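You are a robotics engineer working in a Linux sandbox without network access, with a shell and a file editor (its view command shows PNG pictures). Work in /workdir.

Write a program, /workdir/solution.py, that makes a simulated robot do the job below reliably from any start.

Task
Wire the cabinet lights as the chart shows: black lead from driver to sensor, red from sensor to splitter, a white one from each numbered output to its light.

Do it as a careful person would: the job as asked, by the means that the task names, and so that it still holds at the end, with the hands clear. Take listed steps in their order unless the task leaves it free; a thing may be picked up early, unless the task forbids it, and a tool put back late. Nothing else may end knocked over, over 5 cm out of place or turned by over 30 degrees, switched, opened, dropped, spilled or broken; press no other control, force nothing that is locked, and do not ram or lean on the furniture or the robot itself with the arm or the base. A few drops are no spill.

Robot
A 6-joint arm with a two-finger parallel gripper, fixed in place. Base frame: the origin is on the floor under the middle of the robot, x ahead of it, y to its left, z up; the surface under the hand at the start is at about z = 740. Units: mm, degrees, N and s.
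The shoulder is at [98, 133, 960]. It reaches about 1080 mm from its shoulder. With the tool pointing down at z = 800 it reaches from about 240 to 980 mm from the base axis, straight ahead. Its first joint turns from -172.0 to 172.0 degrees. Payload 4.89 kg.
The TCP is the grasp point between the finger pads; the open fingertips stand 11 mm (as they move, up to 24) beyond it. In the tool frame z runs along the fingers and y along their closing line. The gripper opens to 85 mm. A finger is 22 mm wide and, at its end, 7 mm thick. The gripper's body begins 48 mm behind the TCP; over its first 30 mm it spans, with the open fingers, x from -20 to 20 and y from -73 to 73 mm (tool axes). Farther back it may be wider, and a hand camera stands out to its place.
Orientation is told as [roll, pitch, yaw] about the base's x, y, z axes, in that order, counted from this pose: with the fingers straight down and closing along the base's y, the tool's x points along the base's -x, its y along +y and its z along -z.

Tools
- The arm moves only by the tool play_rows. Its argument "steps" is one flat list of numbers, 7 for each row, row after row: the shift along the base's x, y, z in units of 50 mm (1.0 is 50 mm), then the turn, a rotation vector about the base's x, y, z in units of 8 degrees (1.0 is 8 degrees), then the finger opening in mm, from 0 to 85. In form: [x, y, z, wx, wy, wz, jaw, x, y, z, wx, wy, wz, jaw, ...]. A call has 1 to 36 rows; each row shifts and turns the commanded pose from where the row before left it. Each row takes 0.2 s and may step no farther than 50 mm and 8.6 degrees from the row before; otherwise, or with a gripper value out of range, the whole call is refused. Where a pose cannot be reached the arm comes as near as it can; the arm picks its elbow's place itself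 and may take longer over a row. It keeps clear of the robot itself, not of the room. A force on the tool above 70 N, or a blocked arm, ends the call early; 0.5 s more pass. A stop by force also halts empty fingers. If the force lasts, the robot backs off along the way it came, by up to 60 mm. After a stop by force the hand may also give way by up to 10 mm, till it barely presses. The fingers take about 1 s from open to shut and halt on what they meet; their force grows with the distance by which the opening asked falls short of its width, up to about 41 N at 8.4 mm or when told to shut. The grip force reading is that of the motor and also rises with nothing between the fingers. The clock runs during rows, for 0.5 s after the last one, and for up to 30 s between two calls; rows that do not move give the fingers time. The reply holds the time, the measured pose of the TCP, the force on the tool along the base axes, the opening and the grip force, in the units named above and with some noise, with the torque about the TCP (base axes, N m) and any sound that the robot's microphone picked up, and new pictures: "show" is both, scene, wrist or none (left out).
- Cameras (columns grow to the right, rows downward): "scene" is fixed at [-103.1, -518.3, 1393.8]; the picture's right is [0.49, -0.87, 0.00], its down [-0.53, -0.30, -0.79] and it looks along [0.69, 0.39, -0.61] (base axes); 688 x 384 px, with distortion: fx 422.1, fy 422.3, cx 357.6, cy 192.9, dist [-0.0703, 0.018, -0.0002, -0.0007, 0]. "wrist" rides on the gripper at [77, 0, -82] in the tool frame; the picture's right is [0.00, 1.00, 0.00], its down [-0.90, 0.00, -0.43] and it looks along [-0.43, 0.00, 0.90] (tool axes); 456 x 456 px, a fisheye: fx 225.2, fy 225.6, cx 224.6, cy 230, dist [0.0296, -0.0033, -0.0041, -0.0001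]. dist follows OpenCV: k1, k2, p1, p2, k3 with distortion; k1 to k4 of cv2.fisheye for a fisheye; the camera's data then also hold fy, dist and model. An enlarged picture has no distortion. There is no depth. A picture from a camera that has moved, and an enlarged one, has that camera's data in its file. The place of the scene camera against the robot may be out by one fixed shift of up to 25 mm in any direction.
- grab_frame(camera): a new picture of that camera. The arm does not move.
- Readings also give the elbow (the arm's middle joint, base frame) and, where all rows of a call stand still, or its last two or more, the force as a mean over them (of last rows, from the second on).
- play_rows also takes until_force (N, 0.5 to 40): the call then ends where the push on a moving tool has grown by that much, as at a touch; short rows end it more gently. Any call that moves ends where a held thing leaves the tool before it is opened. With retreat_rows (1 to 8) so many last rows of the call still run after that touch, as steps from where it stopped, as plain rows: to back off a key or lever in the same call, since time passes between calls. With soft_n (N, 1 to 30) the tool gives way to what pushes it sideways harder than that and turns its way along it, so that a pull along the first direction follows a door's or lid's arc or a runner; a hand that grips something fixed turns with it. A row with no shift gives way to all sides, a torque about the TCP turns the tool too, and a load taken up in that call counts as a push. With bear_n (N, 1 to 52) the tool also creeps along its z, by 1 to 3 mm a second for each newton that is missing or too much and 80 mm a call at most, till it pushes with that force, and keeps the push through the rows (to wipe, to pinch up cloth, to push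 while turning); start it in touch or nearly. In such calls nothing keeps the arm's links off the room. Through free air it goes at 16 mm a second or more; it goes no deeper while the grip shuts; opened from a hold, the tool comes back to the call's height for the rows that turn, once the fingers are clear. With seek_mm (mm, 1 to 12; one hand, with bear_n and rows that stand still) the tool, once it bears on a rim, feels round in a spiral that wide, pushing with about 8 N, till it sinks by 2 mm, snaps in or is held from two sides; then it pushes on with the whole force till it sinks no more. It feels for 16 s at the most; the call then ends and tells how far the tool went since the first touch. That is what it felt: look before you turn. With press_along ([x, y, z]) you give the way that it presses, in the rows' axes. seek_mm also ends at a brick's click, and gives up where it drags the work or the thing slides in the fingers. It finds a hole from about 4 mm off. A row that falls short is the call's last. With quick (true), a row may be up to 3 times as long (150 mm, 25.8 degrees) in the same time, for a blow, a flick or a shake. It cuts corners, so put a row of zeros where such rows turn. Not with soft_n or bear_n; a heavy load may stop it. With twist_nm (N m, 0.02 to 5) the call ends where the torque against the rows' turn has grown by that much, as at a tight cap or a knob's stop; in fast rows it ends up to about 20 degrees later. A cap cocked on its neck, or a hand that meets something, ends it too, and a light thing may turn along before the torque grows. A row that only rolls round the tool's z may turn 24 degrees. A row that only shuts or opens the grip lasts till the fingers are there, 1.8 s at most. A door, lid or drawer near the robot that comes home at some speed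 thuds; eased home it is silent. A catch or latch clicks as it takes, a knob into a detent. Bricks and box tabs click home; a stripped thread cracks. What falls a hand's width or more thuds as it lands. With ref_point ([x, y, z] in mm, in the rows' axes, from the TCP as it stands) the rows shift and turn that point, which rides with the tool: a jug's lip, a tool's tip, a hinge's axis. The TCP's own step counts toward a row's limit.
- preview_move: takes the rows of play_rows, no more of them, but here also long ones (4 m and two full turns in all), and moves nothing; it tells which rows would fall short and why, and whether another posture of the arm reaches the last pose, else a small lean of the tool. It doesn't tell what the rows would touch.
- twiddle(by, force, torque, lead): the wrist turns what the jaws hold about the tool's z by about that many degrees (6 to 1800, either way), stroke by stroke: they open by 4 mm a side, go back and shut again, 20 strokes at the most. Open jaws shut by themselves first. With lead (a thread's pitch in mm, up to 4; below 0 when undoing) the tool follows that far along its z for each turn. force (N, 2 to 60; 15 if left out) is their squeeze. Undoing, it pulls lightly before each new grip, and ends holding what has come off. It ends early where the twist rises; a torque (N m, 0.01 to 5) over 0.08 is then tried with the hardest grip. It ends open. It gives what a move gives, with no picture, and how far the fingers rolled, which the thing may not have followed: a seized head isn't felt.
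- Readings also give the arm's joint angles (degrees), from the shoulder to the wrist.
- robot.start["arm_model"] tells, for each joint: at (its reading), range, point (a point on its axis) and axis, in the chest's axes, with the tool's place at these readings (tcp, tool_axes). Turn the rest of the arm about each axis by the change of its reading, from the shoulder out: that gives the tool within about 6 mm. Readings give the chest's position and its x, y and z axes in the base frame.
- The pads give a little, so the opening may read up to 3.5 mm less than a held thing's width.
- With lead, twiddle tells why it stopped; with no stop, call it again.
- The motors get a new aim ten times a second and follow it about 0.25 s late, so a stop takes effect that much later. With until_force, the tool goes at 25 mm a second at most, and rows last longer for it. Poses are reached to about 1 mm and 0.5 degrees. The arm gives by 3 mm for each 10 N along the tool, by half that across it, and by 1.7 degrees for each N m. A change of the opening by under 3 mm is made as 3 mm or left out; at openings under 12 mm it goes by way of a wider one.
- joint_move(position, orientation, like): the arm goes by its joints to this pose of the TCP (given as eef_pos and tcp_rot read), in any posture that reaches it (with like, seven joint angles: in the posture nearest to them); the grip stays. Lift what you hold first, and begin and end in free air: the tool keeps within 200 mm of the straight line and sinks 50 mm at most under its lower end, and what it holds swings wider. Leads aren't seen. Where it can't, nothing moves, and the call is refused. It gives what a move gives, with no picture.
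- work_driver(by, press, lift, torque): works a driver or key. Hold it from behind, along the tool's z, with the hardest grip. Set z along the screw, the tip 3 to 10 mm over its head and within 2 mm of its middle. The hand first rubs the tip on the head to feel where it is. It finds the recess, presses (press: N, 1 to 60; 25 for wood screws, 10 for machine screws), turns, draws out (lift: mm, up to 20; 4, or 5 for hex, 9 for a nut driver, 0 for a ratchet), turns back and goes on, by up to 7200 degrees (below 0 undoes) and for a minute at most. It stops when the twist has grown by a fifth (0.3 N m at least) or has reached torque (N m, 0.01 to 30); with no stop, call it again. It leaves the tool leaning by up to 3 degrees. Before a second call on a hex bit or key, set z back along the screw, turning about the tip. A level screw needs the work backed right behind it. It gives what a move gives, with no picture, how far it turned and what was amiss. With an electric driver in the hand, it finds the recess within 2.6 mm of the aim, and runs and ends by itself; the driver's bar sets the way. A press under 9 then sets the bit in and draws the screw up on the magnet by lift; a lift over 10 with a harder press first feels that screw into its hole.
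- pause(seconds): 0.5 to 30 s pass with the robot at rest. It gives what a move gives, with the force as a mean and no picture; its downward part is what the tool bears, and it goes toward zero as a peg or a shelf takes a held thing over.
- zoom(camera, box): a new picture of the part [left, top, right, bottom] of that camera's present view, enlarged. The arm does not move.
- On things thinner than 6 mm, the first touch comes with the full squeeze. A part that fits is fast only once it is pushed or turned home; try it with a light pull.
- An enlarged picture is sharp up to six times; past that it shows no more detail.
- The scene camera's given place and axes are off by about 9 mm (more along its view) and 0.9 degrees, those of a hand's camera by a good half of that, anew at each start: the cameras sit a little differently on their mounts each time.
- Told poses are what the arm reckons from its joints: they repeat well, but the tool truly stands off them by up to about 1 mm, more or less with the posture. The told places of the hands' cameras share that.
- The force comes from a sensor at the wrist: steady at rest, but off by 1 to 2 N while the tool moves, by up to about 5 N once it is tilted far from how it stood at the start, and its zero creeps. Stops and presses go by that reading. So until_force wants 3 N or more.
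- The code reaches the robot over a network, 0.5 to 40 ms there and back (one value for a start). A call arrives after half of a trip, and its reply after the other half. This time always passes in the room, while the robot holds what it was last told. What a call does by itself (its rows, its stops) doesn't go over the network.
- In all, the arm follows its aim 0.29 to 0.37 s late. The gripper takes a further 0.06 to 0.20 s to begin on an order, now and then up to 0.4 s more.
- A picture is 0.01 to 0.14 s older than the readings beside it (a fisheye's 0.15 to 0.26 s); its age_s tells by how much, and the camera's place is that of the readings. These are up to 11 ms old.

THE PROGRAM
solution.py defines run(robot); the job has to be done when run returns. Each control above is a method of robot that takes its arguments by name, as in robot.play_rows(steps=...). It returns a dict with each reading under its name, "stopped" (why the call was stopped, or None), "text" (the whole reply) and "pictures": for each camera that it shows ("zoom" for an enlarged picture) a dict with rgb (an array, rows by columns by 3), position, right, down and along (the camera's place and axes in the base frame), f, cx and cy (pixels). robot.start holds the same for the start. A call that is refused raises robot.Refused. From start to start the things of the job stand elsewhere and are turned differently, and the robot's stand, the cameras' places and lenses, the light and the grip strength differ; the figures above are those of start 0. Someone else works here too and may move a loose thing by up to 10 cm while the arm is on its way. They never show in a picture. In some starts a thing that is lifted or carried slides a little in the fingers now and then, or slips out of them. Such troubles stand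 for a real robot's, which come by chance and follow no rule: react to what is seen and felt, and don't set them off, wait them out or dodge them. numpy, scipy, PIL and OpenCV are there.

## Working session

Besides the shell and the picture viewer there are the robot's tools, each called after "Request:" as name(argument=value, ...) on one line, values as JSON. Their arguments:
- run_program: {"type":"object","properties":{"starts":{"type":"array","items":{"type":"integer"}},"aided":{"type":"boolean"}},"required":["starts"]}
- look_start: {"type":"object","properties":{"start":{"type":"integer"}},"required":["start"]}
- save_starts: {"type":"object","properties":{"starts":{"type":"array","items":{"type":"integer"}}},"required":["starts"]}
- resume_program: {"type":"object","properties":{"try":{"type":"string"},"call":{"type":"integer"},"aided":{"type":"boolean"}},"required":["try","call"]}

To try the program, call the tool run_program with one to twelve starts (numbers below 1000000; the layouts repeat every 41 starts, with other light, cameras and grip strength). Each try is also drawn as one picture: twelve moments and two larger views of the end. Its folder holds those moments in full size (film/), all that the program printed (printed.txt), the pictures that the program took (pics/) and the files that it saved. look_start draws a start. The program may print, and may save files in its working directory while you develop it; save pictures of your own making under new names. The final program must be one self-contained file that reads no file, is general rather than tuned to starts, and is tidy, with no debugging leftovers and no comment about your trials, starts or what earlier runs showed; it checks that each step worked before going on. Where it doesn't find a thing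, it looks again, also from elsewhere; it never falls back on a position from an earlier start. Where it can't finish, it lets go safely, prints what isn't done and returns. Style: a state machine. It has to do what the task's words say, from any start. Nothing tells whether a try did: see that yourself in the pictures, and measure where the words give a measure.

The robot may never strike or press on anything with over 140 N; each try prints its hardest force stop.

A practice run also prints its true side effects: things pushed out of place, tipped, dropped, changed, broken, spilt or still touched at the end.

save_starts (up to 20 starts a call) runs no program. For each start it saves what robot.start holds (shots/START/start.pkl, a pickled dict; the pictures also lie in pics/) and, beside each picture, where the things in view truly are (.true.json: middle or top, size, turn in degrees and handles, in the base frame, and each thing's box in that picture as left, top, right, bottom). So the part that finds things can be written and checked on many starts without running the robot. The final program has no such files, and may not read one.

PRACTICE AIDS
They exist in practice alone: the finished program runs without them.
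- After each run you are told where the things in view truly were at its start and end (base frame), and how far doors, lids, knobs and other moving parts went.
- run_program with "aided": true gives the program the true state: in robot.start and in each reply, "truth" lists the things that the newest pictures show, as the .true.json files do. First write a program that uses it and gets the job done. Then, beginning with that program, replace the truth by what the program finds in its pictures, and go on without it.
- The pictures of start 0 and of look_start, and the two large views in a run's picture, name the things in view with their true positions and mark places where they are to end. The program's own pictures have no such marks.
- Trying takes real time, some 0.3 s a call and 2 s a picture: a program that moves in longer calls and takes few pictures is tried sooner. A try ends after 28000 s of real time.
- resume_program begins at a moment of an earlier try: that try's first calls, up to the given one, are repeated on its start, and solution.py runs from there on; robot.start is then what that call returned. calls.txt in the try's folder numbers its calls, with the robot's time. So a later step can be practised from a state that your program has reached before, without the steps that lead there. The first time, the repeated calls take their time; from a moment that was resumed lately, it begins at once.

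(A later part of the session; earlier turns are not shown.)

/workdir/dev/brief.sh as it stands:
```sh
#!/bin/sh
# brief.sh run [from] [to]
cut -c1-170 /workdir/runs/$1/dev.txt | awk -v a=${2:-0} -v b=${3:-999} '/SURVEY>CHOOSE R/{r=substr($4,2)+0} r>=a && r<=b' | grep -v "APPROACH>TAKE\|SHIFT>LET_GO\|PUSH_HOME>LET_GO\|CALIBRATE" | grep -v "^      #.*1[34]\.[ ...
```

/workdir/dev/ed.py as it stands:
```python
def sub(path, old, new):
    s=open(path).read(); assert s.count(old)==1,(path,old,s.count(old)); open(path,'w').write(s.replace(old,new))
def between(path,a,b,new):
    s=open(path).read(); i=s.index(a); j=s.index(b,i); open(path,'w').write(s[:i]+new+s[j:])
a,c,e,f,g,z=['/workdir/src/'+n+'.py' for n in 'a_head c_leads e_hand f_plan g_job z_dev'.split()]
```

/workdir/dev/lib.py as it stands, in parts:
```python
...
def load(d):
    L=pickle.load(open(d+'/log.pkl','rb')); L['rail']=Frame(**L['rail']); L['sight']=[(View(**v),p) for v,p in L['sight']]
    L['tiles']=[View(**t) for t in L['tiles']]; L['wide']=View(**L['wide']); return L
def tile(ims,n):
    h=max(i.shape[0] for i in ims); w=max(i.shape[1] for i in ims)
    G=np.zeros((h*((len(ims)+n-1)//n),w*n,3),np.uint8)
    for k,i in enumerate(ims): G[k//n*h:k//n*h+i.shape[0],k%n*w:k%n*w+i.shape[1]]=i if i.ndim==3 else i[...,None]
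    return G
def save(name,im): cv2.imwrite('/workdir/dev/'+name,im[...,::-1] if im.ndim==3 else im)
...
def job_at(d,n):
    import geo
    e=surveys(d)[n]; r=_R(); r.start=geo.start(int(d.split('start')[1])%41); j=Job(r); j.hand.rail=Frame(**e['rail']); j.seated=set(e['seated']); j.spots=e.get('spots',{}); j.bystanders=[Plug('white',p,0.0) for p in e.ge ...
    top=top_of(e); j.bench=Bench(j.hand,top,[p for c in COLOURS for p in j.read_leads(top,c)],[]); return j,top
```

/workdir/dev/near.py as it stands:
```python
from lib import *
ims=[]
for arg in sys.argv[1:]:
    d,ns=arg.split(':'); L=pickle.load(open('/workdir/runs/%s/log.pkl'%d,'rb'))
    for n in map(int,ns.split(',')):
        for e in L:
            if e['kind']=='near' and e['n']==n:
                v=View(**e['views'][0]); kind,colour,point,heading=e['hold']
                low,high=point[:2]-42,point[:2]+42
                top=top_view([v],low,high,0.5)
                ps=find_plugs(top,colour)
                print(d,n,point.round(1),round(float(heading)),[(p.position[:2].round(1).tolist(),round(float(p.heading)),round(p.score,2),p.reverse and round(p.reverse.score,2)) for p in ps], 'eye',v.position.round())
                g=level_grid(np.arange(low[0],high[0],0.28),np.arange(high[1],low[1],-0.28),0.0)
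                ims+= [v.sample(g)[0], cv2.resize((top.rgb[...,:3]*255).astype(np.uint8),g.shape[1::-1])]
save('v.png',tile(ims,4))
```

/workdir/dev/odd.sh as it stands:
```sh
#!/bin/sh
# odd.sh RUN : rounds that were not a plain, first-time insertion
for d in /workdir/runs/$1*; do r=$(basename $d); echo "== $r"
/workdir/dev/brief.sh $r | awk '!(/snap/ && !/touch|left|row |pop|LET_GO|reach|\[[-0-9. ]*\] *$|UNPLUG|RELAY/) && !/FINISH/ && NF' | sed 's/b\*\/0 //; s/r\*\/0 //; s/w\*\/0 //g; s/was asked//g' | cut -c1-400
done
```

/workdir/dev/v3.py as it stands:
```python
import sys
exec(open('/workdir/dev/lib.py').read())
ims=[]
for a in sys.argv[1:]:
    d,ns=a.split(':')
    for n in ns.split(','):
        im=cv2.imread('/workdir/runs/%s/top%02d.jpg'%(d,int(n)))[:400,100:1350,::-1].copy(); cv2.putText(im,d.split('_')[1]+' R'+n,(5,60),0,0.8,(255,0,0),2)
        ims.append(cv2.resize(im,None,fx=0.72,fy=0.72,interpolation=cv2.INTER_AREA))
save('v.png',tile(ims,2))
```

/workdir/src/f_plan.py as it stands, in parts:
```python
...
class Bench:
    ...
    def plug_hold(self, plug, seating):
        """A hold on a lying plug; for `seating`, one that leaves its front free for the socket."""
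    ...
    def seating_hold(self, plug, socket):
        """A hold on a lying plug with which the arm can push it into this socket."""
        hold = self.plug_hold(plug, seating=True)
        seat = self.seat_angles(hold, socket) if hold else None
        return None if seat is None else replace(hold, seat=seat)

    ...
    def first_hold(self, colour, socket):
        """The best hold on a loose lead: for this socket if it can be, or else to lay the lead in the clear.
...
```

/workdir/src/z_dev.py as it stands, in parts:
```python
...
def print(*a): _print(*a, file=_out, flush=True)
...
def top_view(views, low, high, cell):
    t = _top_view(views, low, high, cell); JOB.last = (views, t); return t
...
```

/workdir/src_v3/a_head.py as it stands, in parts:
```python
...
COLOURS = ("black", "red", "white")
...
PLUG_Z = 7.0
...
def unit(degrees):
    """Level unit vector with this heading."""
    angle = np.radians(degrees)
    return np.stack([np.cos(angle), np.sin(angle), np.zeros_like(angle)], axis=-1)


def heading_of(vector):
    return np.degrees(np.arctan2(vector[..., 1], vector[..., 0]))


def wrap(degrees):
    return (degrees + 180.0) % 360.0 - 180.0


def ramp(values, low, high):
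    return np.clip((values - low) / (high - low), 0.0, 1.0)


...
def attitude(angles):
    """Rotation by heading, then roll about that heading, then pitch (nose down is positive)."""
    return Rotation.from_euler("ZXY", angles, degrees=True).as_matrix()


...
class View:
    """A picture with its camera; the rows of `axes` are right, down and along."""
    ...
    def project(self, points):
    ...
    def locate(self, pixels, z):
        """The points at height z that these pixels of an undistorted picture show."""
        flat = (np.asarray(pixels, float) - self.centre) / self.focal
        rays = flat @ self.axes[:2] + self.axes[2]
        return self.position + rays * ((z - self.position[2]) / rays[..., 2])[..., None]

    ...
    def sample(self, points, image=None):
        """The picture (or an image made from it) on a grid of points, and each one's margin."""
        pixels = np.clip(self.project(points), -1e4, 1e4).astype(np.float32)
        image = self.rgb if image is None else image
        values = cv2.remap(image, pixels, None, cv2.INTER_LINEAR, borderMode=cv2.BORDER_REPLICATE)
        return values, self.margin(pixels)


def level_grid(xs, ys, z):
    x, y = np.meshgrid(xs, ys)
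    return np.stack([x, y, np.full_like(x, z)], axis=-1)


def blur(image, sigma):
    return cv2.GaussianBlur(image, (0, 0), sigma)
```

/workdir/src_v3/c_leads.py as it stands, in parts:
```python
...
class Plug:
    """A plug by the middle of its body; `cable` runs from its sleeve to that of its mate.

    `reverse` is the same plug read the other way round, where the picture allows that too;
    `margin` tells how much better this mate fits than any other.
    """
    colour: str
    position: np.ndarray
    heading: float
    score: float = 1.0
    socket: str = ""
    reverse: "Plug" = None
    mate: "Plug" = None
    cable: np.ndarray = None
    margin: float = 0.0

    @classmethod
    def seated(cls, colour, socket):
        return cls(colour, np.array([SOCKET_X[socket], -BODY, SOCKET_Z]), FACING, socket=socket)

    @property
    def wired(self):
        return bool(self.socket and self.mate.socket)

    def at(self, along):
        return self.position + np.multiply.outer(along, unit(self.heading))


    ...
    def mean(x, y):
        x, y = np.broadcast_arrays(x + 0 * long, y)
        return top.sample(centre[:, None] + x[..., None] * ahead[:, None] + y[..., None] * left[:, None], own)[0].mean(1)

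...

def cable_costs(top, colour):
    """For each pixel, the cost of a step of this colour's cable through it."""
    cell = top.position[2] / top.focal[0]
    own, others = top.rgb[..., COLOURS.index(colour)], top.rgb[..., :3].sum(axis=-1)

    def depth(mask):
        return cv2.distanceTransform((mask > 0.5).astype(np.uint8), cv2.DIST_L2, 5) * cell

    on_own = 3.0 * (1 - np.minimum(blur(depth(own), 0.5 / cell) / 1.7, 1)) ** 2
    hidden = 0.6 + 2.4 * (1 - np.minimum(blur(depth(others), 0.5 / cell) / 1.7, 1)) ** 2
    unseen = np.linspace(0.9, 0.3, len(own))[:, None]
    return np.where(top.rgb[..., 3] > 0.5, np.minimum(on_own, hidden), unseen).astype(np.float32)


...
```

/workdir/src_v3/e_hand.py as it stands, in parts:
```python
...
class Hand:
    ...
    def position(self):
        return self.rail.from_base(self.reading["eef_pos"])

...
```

View /workdir/dev/v.png

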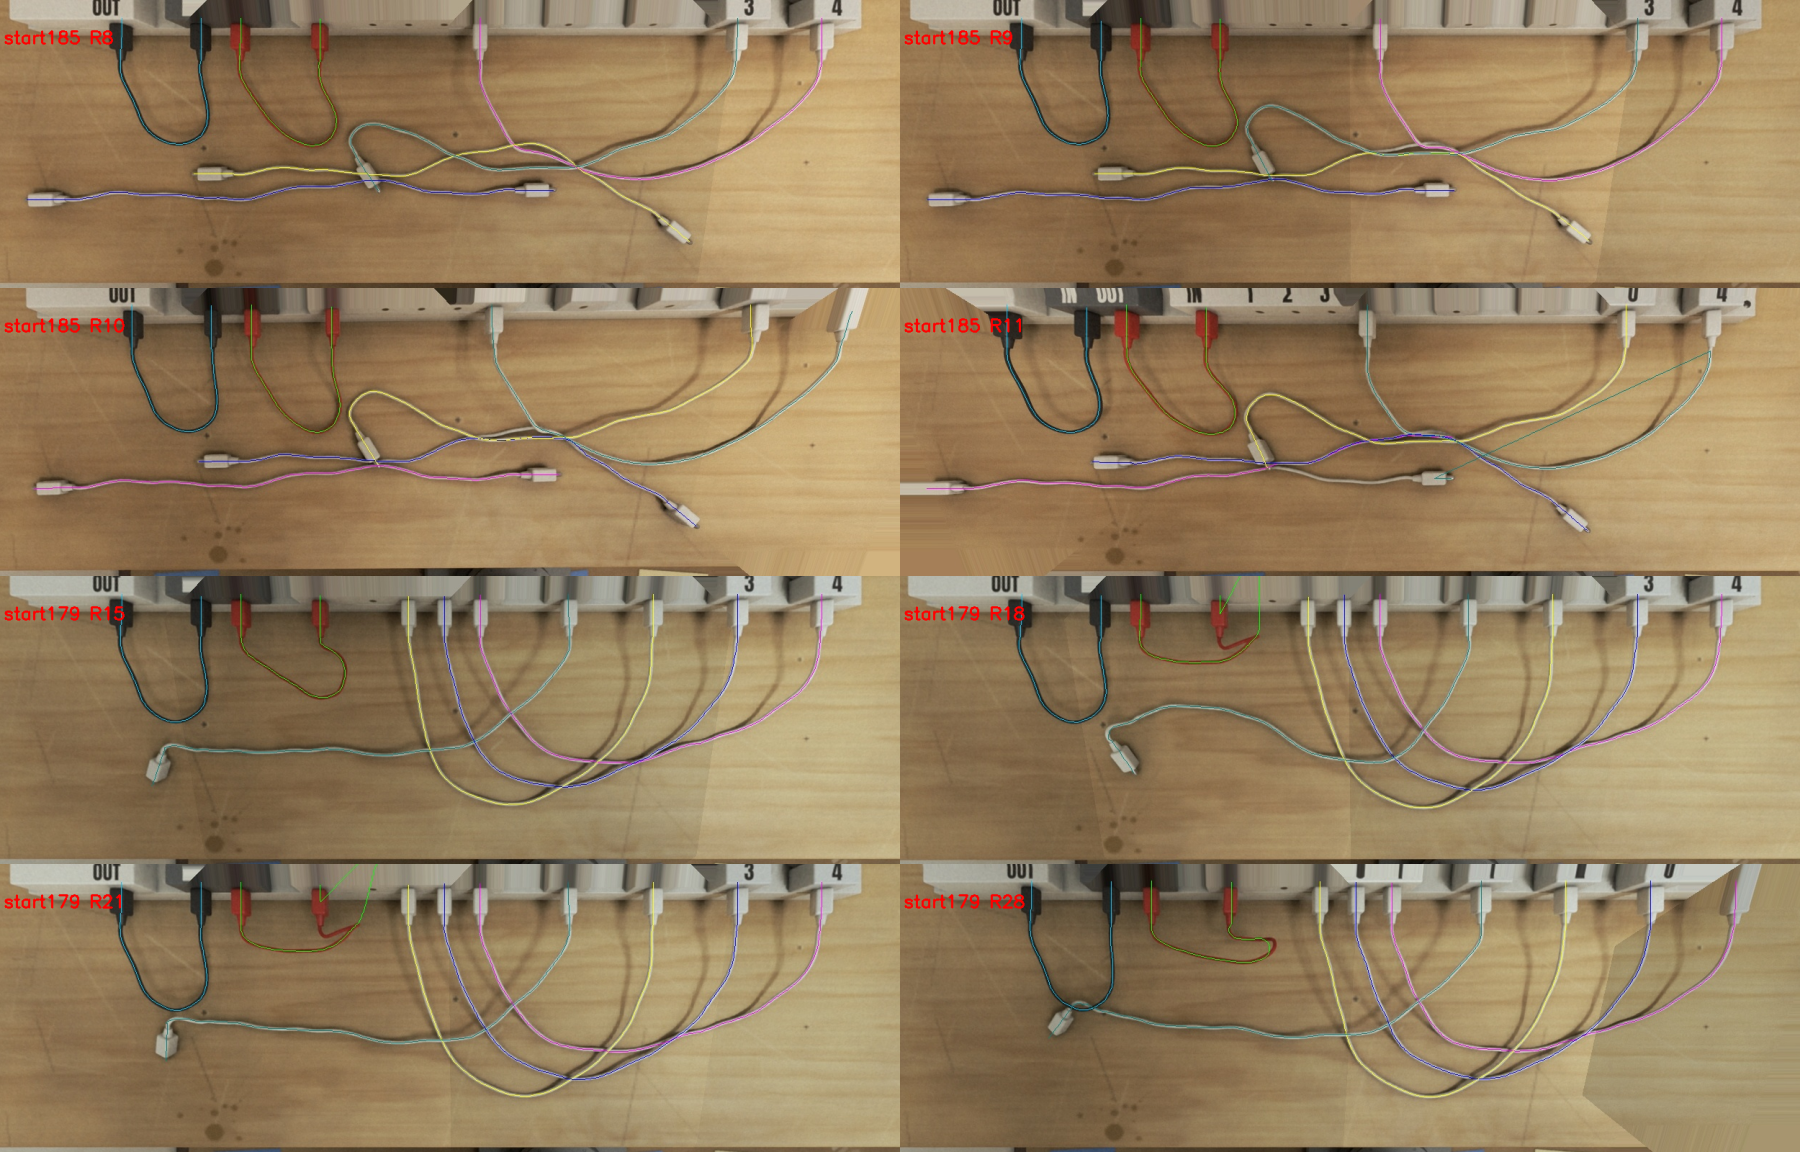

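```bash
cd /workdir; cat > dev/push.py <<'E'
import re,glob,sys
for f in sorted(sum((glob.glob('/workdir/runs/%s_*/dev.txt'%r) for r in sys.argv[1:]),[])):
    txt=open(f).read()
    for blk in txt.split('SURVEY>CHOOSE ')[1:]:
        if 'PUSH_HOME>LET_GO' not in blk: continue
        rows=[(tuple(map(float,m[0].split())),tuple(map(float,m[1].split())),m[2]) for m in re.findall(r'#\d+ \[([-\d. ]+)\] \[([-\d. ]+)\] [\d.]+ (.*)',blk.split('PUSH_HOME>LET_GO')[0])]
        snap=[i for i,r in enumerate(rows) if 'snap' in r[2]]
        upto=rows[:snap[0]+1] if snap else rows[:-1]
        if not snap or len(upto)>9 or max(-r[1][1] for r in upto)>30:
            hold=re.search(r'CHOOSE>APPROACH (.*)',blk)[1]
            print(f.split('/')[3][:3],f.split('/')[3][9:],blk.split()[0],'OK ' if snap else 'BAD',re.sub(r'.*\| flanks ','',hold).split(']')[1].strip()[:46],'|',' '.join('%.1f/%.0f/%.0f'%(r[0][1],r[0][2],-r[1][1]) for r in upto[3:12]))
E
python dev/push.py 023 024 025 | grep -v "185 R1[4-9]" | cut -c1-220; dev/odd.sh 025 | grep -A4 "start17[67]\|start18[013689]\|start190" | grep -v "^--" | cut -c1-250 | awk '/^==/{p=($0 !~ /179|185/)} p'
```

```text
023 178 R12 BAD h172 c2.5 j26 g2.0 a-2,0 (0, 0, -22) | -31.0/57/13 -37.0/59/-0 -37.4/63/-0 -31.0/62/14 -37.2/62/-0 -37.0/55/-0 -31.1/54/14 -36.6/55/-1 -37.4/66/-0
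023 178 R13 OK  h-126 c3.2 j26 g1.0 a-2,0 (0, -18, 0) | -20.7/61/4 -19.0/61/18 -18.3/61/26 -17.3/61/31 -16.3/61/36 -15.3/60/43 -12.1/60/42 -9.9/59/45
023 199 R4 OK  h32 c2.1 j26 g5.5 a-2,0 | -20.2/62/4 -17.7/62/14 -16.9/62/20 -16.3/62/27 -13.5/61/29 -13.2/61/36 -10.7/60/38
023 199 R6 OK  h-100 c2.1 j26 g5.5 a-2,0 | -20.9/61/6 -19.9/61/21 -19.0/61/28 -18.2/61/35 -14.8/59/31 -12.3/58/35 -10.7/58/36
024 164 R2 OK  h22 c0.9 j26 g5.5 a-2,0 | -19.9/61/3 -18.5/60/13 -17.2/60/19 -15.5/60/22 -15.3/60/30 -12.7/59/32
024 164 R11 OK  h159 c0.4 j26 g2.0 a-2,0 | -20.1/58/6 -19.2/58/19 -18.5/58/25 -17.3/58/32 -12.5/56/27 -11.6/56/31
024 167 R12 OK  h20 c0.9 j26 g5.5 a-2,0 | -21.3/60/6 -19.2/60/18 -18.6/60/26 -17.8/60/33 -14.7/59/32 -13.0/58/36
024 169 R11 OK  h36 c0.9 j26 g5.5 a-2,0 | -20.5/60/3 -19.1/61/19 -18.1/61/24 -17.1/60/29 -16.8/61/37 -15.1/60/41 -11.4/58/38
024 169 R15 OK  h144 c2.1 j26 g5.5 a-2,0 | -22.4/60/10 -30.2/60/-0 -30.6/65/-0 -22.4/64/11 -29.8/64/-0 -29.6/56/0 -20.1/55/3 -18.0/56/16 -17.2/56/21
024 170 R2 OK  h34 c2.1 j26 g5.5 a-2,0 | -23.1/59/12 -30.9/59/-1 -30.7/62/0 -26.7/63/21 -30.7/63/-0 -30.6/55/0 -26.7/56/24 -30.8/55/-0 -30.8/67/-0
024 172 R9 OK  h168 c2.1 j26 g5.5 a-2,0 | -22.1/60/10 -29.6/60/-0 -30.3/64/0 -22.2/63/10 -29.7/64/-0 -29.7/56/0 -20.3/54/4 -18.1/55/15 -17.1/55/22
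024 174 R9 BAD h-160 c2.1 j26 g5.5 a-2,0 | -21.3/59/6 -21.1/59/25 -21.0/59/33 -20.7/59/40 -18.4/57/44 -15.9/55/44 -13.0/53/42 -10.1/51/41 -10.0/52/50
024 174 R10 BAD h-168 c3.3 j26 g5.5 a-2,0 | -20.9/58/9 -20.7/58/25 -20.6/59/35 -18.9/57/41 -17.5/56/44 -14.8/54/42 -11.7/52/42 -10.3/51/46 -10.2/51/54
024 174 R11 BAD h-172 c4.6 j26 g5.5 a-5,0 | -23.2/60/7 -23.0/60/25 -22.9/60/34 -21.4/58/39 -19.8/57/41 -17.3/55/41 -14.3/53/40 -10.4/52/38 -10.1/51/44
024 174 R13 BAD h-179 c5.9 j26 g5.5 a-8,0 | -24.8/61/2 -24.7/61/19 -24.6/61/29 -23.8/60/34 -21.9/58/38 -20.0/56/39 -17.5/54/40 -14.0/52/38 -10.1/52/36
024 174 R15 BAD h170 c6.9 j26 g5.5 a-2,0 | -19.2/61/2 -14.2/62/7 -12.2/63/10 -12.1/63/17 -11.9/63/27 -11.7/63/36 -10.7/62/42 -9.8/61/46 -9.7/61/54
025 177 R6 OK  h162 c2.1 j26 g5.5 a-2,0 | -23.0/61/9 -31.2/61/-0 -31.2/65/-0 -23.0/65/9 -31.4/65/-1 -31.4/57/-0 -21.3/55/3 -19.8/56/16 -18.9/56/23
025 179 R15 BAD h-109 c0.4 j26 g2.0 a-2,0 | -21.1/56/4 -20.7/56/22 -20.7/56/28 -20.6/57/36 -17.8/56/41 -14.9/57/41 -12.2/57/41 -10.7/56/45 -10.6/57/57
025 179 R20 OK  h90 c0.0 j26 g0.0 a-4,0 | -31.4/57/-1 -23.0/57/9 -31.5/57/-1 -31.4/61/-1 -25.8/61/16 -31.0/60/-1 -31.0/53/-1 -25.7/53/17 -30.9/53/-1
025 179 R22 BAD h-131 c1.6 j26 g2.0 a-2,0 | -20.0/56/2 -19.7/57/18 -19.5/57/29 -19.2/57/36 -17.3/57/41 -14.7/57/41 -11.3/56/41 -10.8/56/48 -11.0/57/58
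025 179 R23 OK  h90 c0.0 j26 g0.0 a-4,0 | -31.4/56/-1 -23.3/56/9 -31.9/56/-2 -31.9/60/-1 -26.5/60/18 -31.6/60/-1 -31.3/52/-1 -26.4/51/17 -31.5/51/-2
025 179 R28 BAD h-126 c0.9 j26 g2.0 a-2,0 | -20.1/56/2 -19.8/57/18 -19.7/57/28 -19.4/57/37 -17.4/57/41 -15.0/57/41 -11.7/57/41 -10.7/57/47 -10.7/57/58
025 180 R6 BAD h154 c2.1 j26 g5.5 a-2,0 | -19.2/60/-0 -15.4/59/6 -14.0/60/11 -12.5/60/15 -10.8/60/20 -10.8/60/28 -10.7/60/39 -10.7/60/48 -10.6/60/57
025 185 R2 OK  h30 c2.1 j26 g5.5 a-2,0 | -21.5/60/8 -19.7/59/20 -19.2/60/27 -18.3/59/33 -18.0/59/40 -14.9/59/40 -12.6/58/41
025 185 R4 OK  h20 c2.1 j26 g5.5 a-2,0 | -20.3/58/6 -18.9/58/16 -17.7/58/22 -16.7/58/29 -14.9/58/33 -14.6/58/41 -11.3/57/39
025 185 R8 BAD h-58 c3.1 j26 g1.0 a-8,0 (0, -18, -12) | -30.6/62/6 -30.3/63/22 -30.2/63/32 -29.8/63/38 -28.1/62/43 -25.2/60/44 -22.8/59/44 -15.2/59/32 -15.1/59/37
025 185 R20 BAD h-15 c1.3 j26 g1.0 a-2,0 (0, 18, 0) | -30.8/61/1 -30.8/62/1 -21.2/62/7 -20.5/62/26 -18.3/61/28 -15.5/61/27 -13.6/61/31 -12.2/61/34 -10.2/61/38
025 186 R6 BAD h178 c2.1 j26 g5.5 a-2,0 | -21.7/60/8 -21.4/60/26 -21.3/60/34 -19.7/58/38 -14.3/55/33 -14.2/55/38 -10.7/54/37 -10.6/54/46 -10.6/54/54
025 186 R7 BAD h164 c3.4 j26 g5.5 a-5,0 | -25.3/61/9 -25.1/61/25 -24.9/61/34 -22.8/58/38 -21.2/57/39 -18.4/55/40 -10.9/54/28 -10.8/54/34 -10.8/54/43
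025 188 R8 OK  h141 c2.1 j26 g5.5 a-2,0 | -22.4/61/11 -29.8/60/-1 -29.8/64/-0 -22.3/65/9 -29.7/65/-1 -29.6/57/-0 -20.3/55/4 -18.5/56/18 -18.1/56/24
025 190 R8 OK  h-94 c0.4 j26 g2.0 a-2,0 | -20.2/57/7 -18.9/57/21 -17.7/57/27 -15.8/56/30 -15.6/56/36 -12.9/55/37
== 025_start176
== 025_start177
#288 492s R8 w0.77/118 w0.94/127 w0.61/99 ; output 3 | flanks w [ 214. -201.] h166 c2.1 j26 g5.5 a-2,0 ; #292 [ 216.2 -195.7 50.1] [-0.3 -0.4 -0.4] 26.0 9: touch  ; TAKE>LET_GO w26.0 z50.1
== 025_start180
#199 339s R6 w0.91/123 w0.82/119 w0.92/126 w0.87/121 ; output 4 | flanks w [ 256. -186.] h154 c2.1 j26 g5.5 a-2,0 ; TAKE>SWING w14.0 z29.3
== 025_start181
== 025_start183
#307 522s R9 w0.54/102 w0.67/113 ; light 2 | flanks w [177. -34.] h-179 c3.5 j26 g1.5 a-2,0 (0, -10, 0) ; TAKE>HOIST w14.4 z29.9 ; #314 [192.7 -52.4 140.1] [-1.5 1.4 -5.1] 14.4 5: touch  ; HOIST>LET_GO
#401 699s R12 w0.77/118 ; light 1 RELAY | cable w [243. -39.] h170 c4.7 j14 g0.0 a0,0 (0, 0, -15) run 70 ; #405 [249.7 -40.8 26.3] [-0.5 1.2 0.2] 13.7 13: touch  ; TAKE>HOIST w1.9 z26.5 ; HOIST>LAY exp [90, -200] hang [90, 0, -45] ; LAY>LET_GO
== 025_start186
#205 355s R6 w0.91/125 w0.92/126 w0.79/119 w0.89/120 ; output 4 | flanks w [ 275. -162.] h178 c2.1 j26 g5.5 a-2,0 ; TAKE>SWING w13.9 z29.6 ; #233 [ 275.7 -162.2 38.7] [-0.6 -0. 2.5] 13.9 2: touch  ; #234 [ 275.5 -162.4 38.9] [-0.9 -0.3 2.5] 13.9 3: t
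#242 425s R7 w0.91/124 w0.79/120 w0.93/126 w0.85/117 ; output 4 | flanks w [ 279. -160.] h164 c3.4 j26 g5.5 a-5,0 ; TAKE>SWING w13.9 z30.2 ; #270 [ 280.7 -161.4 40.7] [0. 0. 3.6] 13.9 2: touch  ; #271 [ 281.1 -161.5 40.7] [0.3 0. 4. ] 13.9 3: touch 
#279 493s R8 w0.92/126 w0.92/126 w0.80/120 w0.89/117 ; light 4 UNPLUG | flanks w [705. -13.] h90 c0.0 j26 g0.0 a-4,0 ; TAKE>UNPLUG w13.9 z57.4 ; #284 [705.8 -72.4 57.1] [1. 1.3 0.9] 13.9 pop  ; HOIST>LAY exp [330, -185] hang [90, 0, -30] ; #318 [704.
== 025_start187
== 025_start188
== 025_start189
#375 648s R11 w0.86/123 ; light 1 RELAY | cable w [494. -67.] h6 c4.8 j14 g0.0 a0,0 run 190 ; #379 [494.2 -67.6 24.3] [0.8 0.4 0.1] 13.7 13: touch  ; TAKE>HOIST w2.9 z24.4 ; HOIST>LAY exp [240, -200] hang [90, 0, -30] ; LAY>LET_GO ; #400 [ 450.6 -138
== 025_start190
```

```bash
cd /workdir/dev; python near.py 025_start179:15,16,21,22,28 025_start185:8,2,4
```

```text
025_start179 15 [  15.9 -174.4    7. ] -132 [([15.7, -174.6], -132, 0.83, None)] eye [ 37. -90. 199.]
025_start179 16 [  16.  -167.7    7. ] -92 [([21.9, -169.6], -144, 0.78, None)] eye [ 19. -80. 197.]
025_start179 21 [  20.5 -159.3    7. ] -92 [([25.3, -160.3], -131, 0.8, None)] eye [ 23. -71. 198.]
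025_start179 22 [  23.3 -159.6    7. ] -121 [([23.2, -159.7], -121, 0.79, 0.59)] eye [ 83. -94. 196.]
025_start179 28 [  14.9 -137.2    7. ] -142 [([14.9, -137.1], -142, 0.71, 0.58)] eye [ 63. -65. 197.]
025_start185 8 [ 243.3 -158.2    7. ] -58 [([243.3, -158.2], -58, 0.76, 0.55)] eye [221. -32. 161.]
025_start185 2 [ 154.8 -132.     7. ] 31 [([154.6, -132.1], 31, 0.87, None)] eye [  89. -171.  183.]
025_start185 4 [ 299.5 -108.8    7. ] 21 [([299.5, -108.8], 21, 0.89, None)] eye [ 230. -136.  183.]
```

View /workdir/dev/v.png

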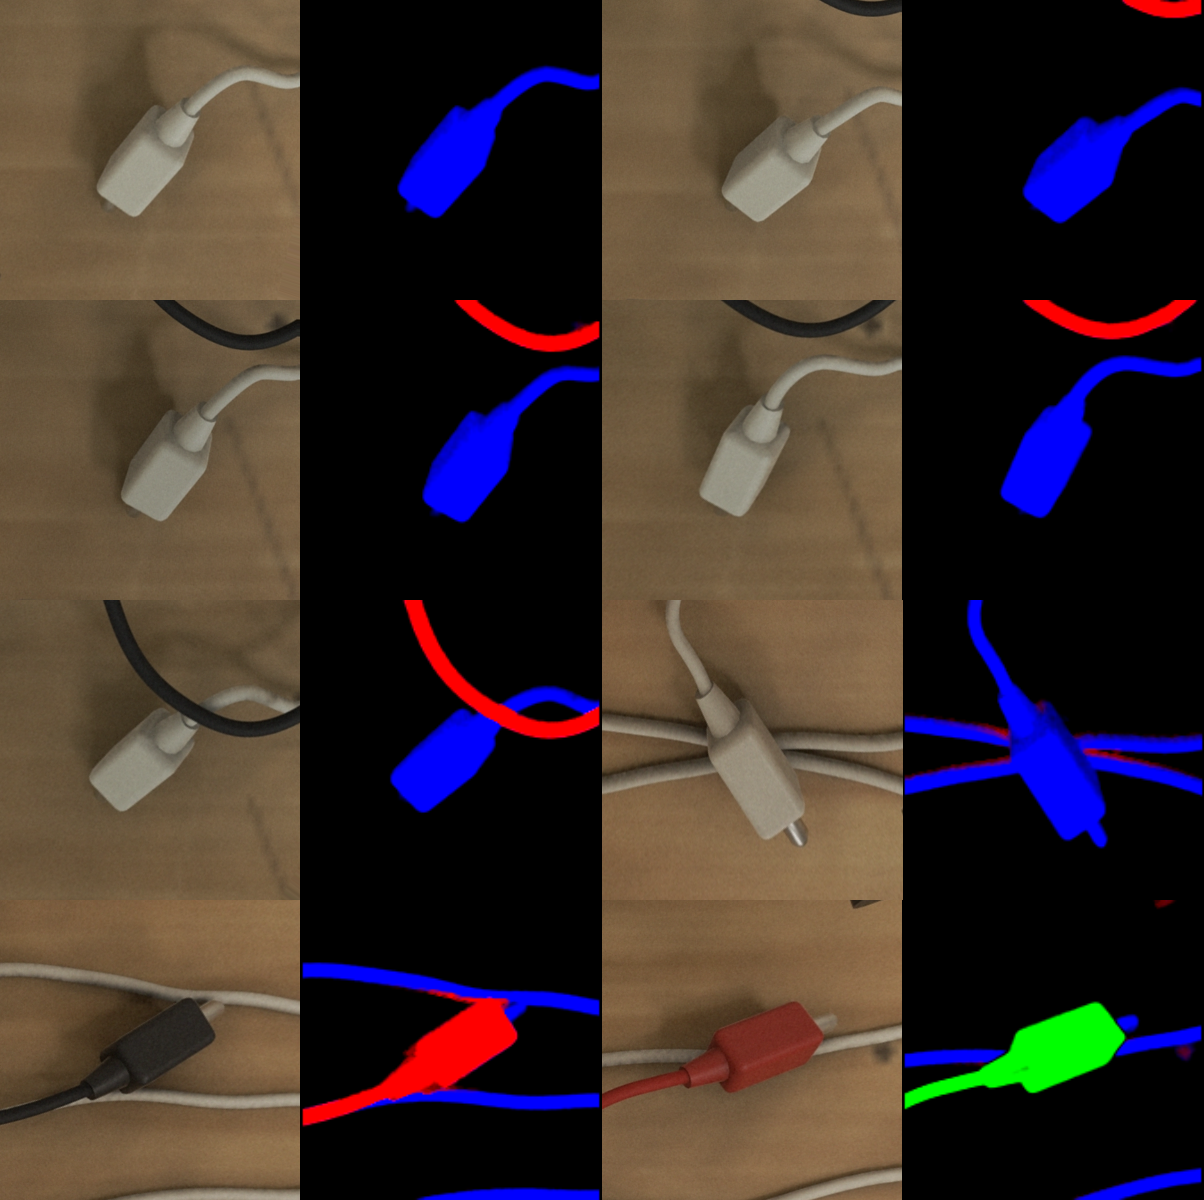

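```bash
cd /workdir; rm -rf src_v3; cp -r src src_v3; python - <<'E'
exec(open('dev/ed.py').read())
sub(c,'''def cable_costs(top, colour):''','''def outline_fit(top, own, poses):
    """How well the outline of a plug matches the mask, for each pose (x, y, z, heading, slope, spin)."""
    def flat(points):
        return top.locate(top.project(points), PLUG_Z)

    def cover(points):
        return top.sample(points.reshape(len(poses), -1, 3), own)[0].reshape(points.shape[:-1])

    centre = poses[:, None, :3]
    axes = Rotation.from_euler("ZYX", poses[:, 3:], degrees=True).as_matrix().swapaxes(1, 2)
    spokes = axes * np.array([[11.0], [5.0], [5.0]])
    seen = flat(centre + spokes) - flat(centre)
    normals = unit(heading_of(seen) + 90)
    edges = (np.sign(normals @ seen.swapaxes(1, 2)) * (1 - np.eye(3))) @ spokes
    which, sides = np.repeat([0, 0, 0, 0, 1, 1, 2, 2], 2), np.tile([[-1.0], [1.0]], (8, 1))
    shares = np.repeat([-0.9, -0.3, 0.3, 0.9, -0.7, 0.7, -0.7, 0.7], 2)[:, None]
    rim, outward = flat(centre + sides * edges[:, which] + shares * spokes[:, which]), sides * normals[:, which]
    weights = np.linalg.norm(seen, axis=-1)[:, which] / np.where(which, 2.0, 4.0)
    weights *= ramp(abs(np.sum((rim + 3.2 * outward - flat(centre)) * normals[:, :1], axis=-1)), 3.0, 5.0)
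    body = np.sum(weights * (cover(rim + 0.9 * outward) - cover(rim + 3.2 * outward)), axis=1) / weights.sum(axis=1)
    sleeve = flat(centre - np.repeat([18.0, 22.0, 27.0], 2)[:, None] * axes[:, :1])
    across = normals[:, :1] * np.tile([[-1.0], [1.0]], (3, 1))
    radii = np.repeat([3.5, 3.1, 2.0], 2)[:, None]
    stem = np.mean(cover(sleeve + (radii - 1.1) * across) - cover(sleeve + (radii + 1.2) * across), axis=1)
    middle = cover(flat(centre + np.array([[-0.7], [0.0], [0.7]]) * spokes[:, :1])).mean(axis=1)
    return 0.7 * body + 0.3 * stem + 0.5 * (middle - 1)


def fit_plug(tops, plug, heading):
    """A plug as it really lies, flat or propped up, from close views of it from different sides."""
    masks = [blur(top.rgb[..., COLOURS.index(plug.colour)], 1.2) for top in tops]

    def fits(poses):
        return (np.mean([outline_fit(top, own, poses) for top, own in zip(tops, masks)], axis=0)
                - 0.0008 * abs(poses[:, 4]) - 0.05 * np.maximum(PLUG_Z - 0.5 - poses[:, 2], 0))

    noise, spread = np.random.default_rng(0).normal(size=(8000, 6)), np.array([4.0, 4.0, 3.0, 18.0, 18.0, 25.0])
    poses = np.r_[plug.position[:2], PLUG_Z + 3.0, heading, 8.0, 0.0] + noise * spread
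    for size in 0.5 * 0.72 ** np.arange(9):
        best = poses[np.argsort(-fits(poses))[:40]]
        noise = np.roll(noise, 1601, axis=0)
        poses = np.vstack([best, np.repeat(best, 40, axis=0) + noise[:1600] * spread * size])
    scores = fits(poses)
    pose = poses[scores.argmax()]
    return replace(plug, position=pose[:3], heading=wrap(pose[3]), slope=pose[4], score=float(scores.max()))


def cable_costs(top, colour):''')
sub(c,'''    socket: str = ""
    reverse''','''    slope: float = 0.0
    socket: str = ""
    reverse''')
E
cd dev; cat > fit3.py <<'E'
from lib import *
def nears(d): return {e['n']:e for e in pickle.load(open('/workdir/runs/%s/log.pkl'%d,'rb')) if e['kind']=='near'}
def drawn(top,v,p):
    x=p.position; g=level_grid(np.arange(x[0]-35,x[0]+35,0.35),np.arange(x[1]+35,x[1]-35,-0.35),0.0); im=v.sample(g)[0].copy()
    P=x+np.outer([21,13,-13,-23],attitude([p.heading,0,p.slope])[:,0]); q=((top.locate(top.project(P),0.0)[:,:2]-[x[0]-35,x[1]+35])/[0.35,-0.35]).round().astype(np.int32)
    cv2.polylines(im,[q],False,(0,255,0),1)
    for k in q: cv2.circle(im,tuple(map(int,k)),2,(0,0,255),-1)
    return im
if __name__=='__main__':
  ims=[]
  for arg in sys.argv[1:]:
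    d,ns=arg.split(':'); N=nears(d); es=[N[int(n)] for n in ns.split(',')]
    kind,colour,point,heading=es[0]['hold']; vs=[View(**v) for e in es for v in e['views']]
    tops=[top_view([v],point[:2]-42,point[:2]+42,0.5) for v in vs]
    t=time.time(); ps=[fit_plug(tops,Plug(colour,point,heading),heading+k) for k in (0,180)]
    print(arg,point.round(1),round(float(heading)),[(p.position.round(1).tolist(),round(float(p.heading)),round(float(p.slope)),round(p.score,2)) for p in ps],'%.1fs'%(time.time()-t),[v.position.round().tolist() for v in vs])
    ims+=[drawn(t,v,ps[0]) for t,v in zip(tops,vs)]
  save('v.png',tile(ims,6))
E
python fit3.py 025_start179:21,22 024_start167:4,10 024_start167:7,10 024_start169:4,5 024_start173:7,11 024_start169:4,8
```

```text
025_start179:21,22 [  20.5 -159.3    7. ] -92 [([25.0, -158.0, 12.3], -120, 24, 0.8), ([24.6, -158.7, 11.2], 60, -27, 0.6)] 0.7s [[23.0, -71.0, 198.0], [83.0, -94.0, 196.0]]
024_start167:4,10 [ 293.3 -139.7    7. ] 64 [([294.7, -139.0, 14.2], 67, 40, 0.72), ([295.5, -137.7, 11.7], -114, -40, 0.62)] 0.6s [[260.0, -209.0, 190.0], [242.0, -203.0, 190.0]]
024_start167:7,10 [ 296.3 -139.     7. ] 78 [([294.1, -139.8, 16.3], 67, 41, 0.74), ([294.5, -139.1, 15.3], -114, -40, 0.65)] 0.6s [[281.0, -215.0, 190.0], [242.0, -203.0, 190.0]]
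024_start169:4,5 [ 277.6 -155.9    7. ] 61 [([278.7, -155.6, 18.6], 66, 42, 0.66), ([279.1, -155.1, 18.1], -117, -42, 0.57)] 0.6s [[238.0, -223.0, 193.0], [188.0, -194.0, 185.0]]
024_start173:7,11 [  78.1 -134.7    7. ] 176 [([78.4, -135.1, 8.6], 178, -2, 0.7), ([78.5, -135.4, 9.1], 0, 3, 0.59)] 0.6s [[86.0, -53.0, 199.0], [70.0, -223.0, 200.0]]
024_start169:4,8 [ 277.6 -155.9    7. ] 61 [([279.2, -154.4, 14.6], 66, 41, 0.7), ([279.9, -153.3, 13.3], -116, -40, 0.64)] 0.6s [[238.0, -223.0, 193.0], [258.0, -229.0, 189.0]]
```

View /workdir/dev/v.png

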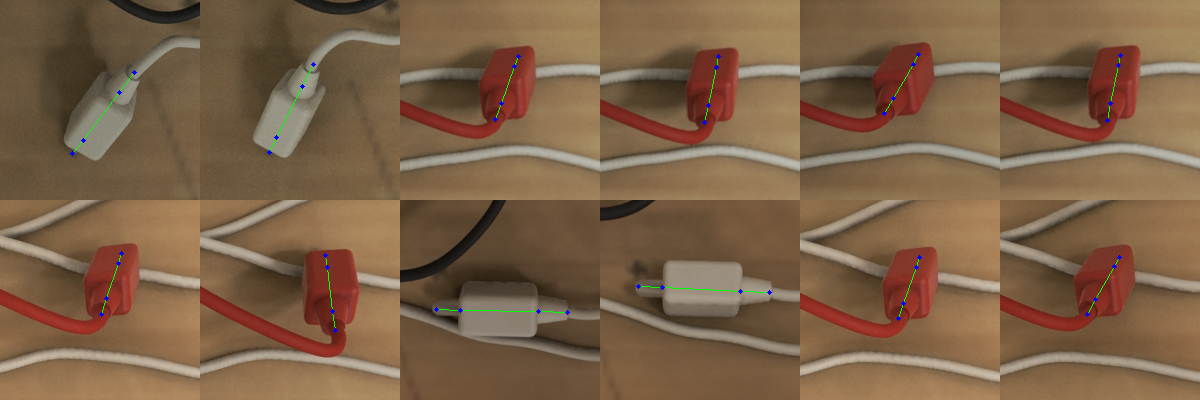

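```bash
cd /workdir; python dev/v3.py 025_start179:5,11 025_start183:5,9; cd dev; cat > opts.py <<'E'
from lib import *
for a in sys.argv[1:]:
    d,n,colour,socket=a.split(':'); j,top=job_at(d,int(n)); b=j.bench
    for p in b.plugs:
        if p.colour==colour and not p.socket and not p.mate.socket:
            h=b.seating_hold(p,socket); r=b.plug_hold(p,False)
            print(d,n,p.position[:2].round(),round(p.heading),'%.2f'%p.score,'mate',p.mate.position[:2].round(),'seat',h and (round(h.cost,1),h.tilt),'relay',r and round(r.cost,1))
    h=b.first_hold(colour,socket); print(' ->',h.point.round())
E
python opts.py "025_start179:5:white:light 4" "025_start183:5:white:light 4"; python - <<'E'
import cv2,numpy as np
a=cv2.imread('/workdir/dev/v.png'); s=cv2.imread('/workdir/start0/pics/000_scene.png')
o=np.zeros((a.shape[0]+s.shape[0],a.shape[1],3),np.uint8); o[:a.shape[0]]=a; o[a.shape[0]:,:s.shape[1]]=s; cv2.imwrite('/workdir/dev/v.png',cv2.resize(o,None,fx=0.8,fy=0.8,interpolation=cv2.INTER_AREA))
E
```

```text
025_start179 5 [716. -35.] 0 0.89 mate [181. -33.] seat None relay 2.2
025_start179 5 [181. -33.] 179 0.75 mate [716. -35.] seat None relay 4.5
025_start179 5 [  22. -201.] -174 0.94 mate [ 558. -129.] seat (np.float64(0.4), (0, 0, 0)) relay 0.3
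025_start179 5 [ 558. -129.] 6 0.79 mate [  22. -201.] seat (np.float64(0.5), (0, 0, 0)) relay 0.5
025_start179 5 [-74. -89.] 176 0.95 mate [ 462. -110.] seat (np.float64(0.4), (0, 0, 0)) relay 0.3
025_start179 5 [ 462. -110.] -4 0.93 mate [-74. -89.] seat (np.float64(0.4), (0, 0, 0)) relay 0.3
025_start179 5 [ 223. -163.] 171 0.96 mate [ 762. -218.] seat (np.float64(0.9), (0, 0, 0)) relay 0.8
025_start179 5 [ 762. -218.] -8 0.73 mate [ 223. -163.] seat None relay None
 -> [ 223. -163.    7.]
025_start183 5 [712. -12.] 1 0.81 mate [177. -34.] seat None relay 2.7
025_start183 5 [177. -34.] -179 0.76 mate [712. -12.] seat (np.float64(3.1), (0, -10, 0)) relay 2.8
025_start183 5 [528. -40.] 5 0.92 mate [-13. -94.] seat (np.float64(0.9), (0, 10, 0)) relay 0.8
025_start183 5 [-13. -94.] -178 0.57 mate [528. -40.] seat None relay 7.3
025_start183 5 [ 223. -245.] -169 0.93 mate [ 747. -133.] seat (np.float64(0.4), (0, 0, 0)) relay 0.3
025_start183 5 [ 747. -133.] 9 0.77 mate [ 223. -245.] seat (np.float64(0.8), (0, 0, -12)) relay 0.8
025_start183 5 [-78. -56.] 165 0.95 mate [ 446. -189.] seat (np.float64(1.1), (0, 0, -22)) relay 1.0
025_start183 5 [ 446. -189.] -19 0.80 mate [-78. -56.] seat (np.float64(2.1), (0, 0, 0)) relay 2.0
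 -> [ 223. -245.    7.]
```

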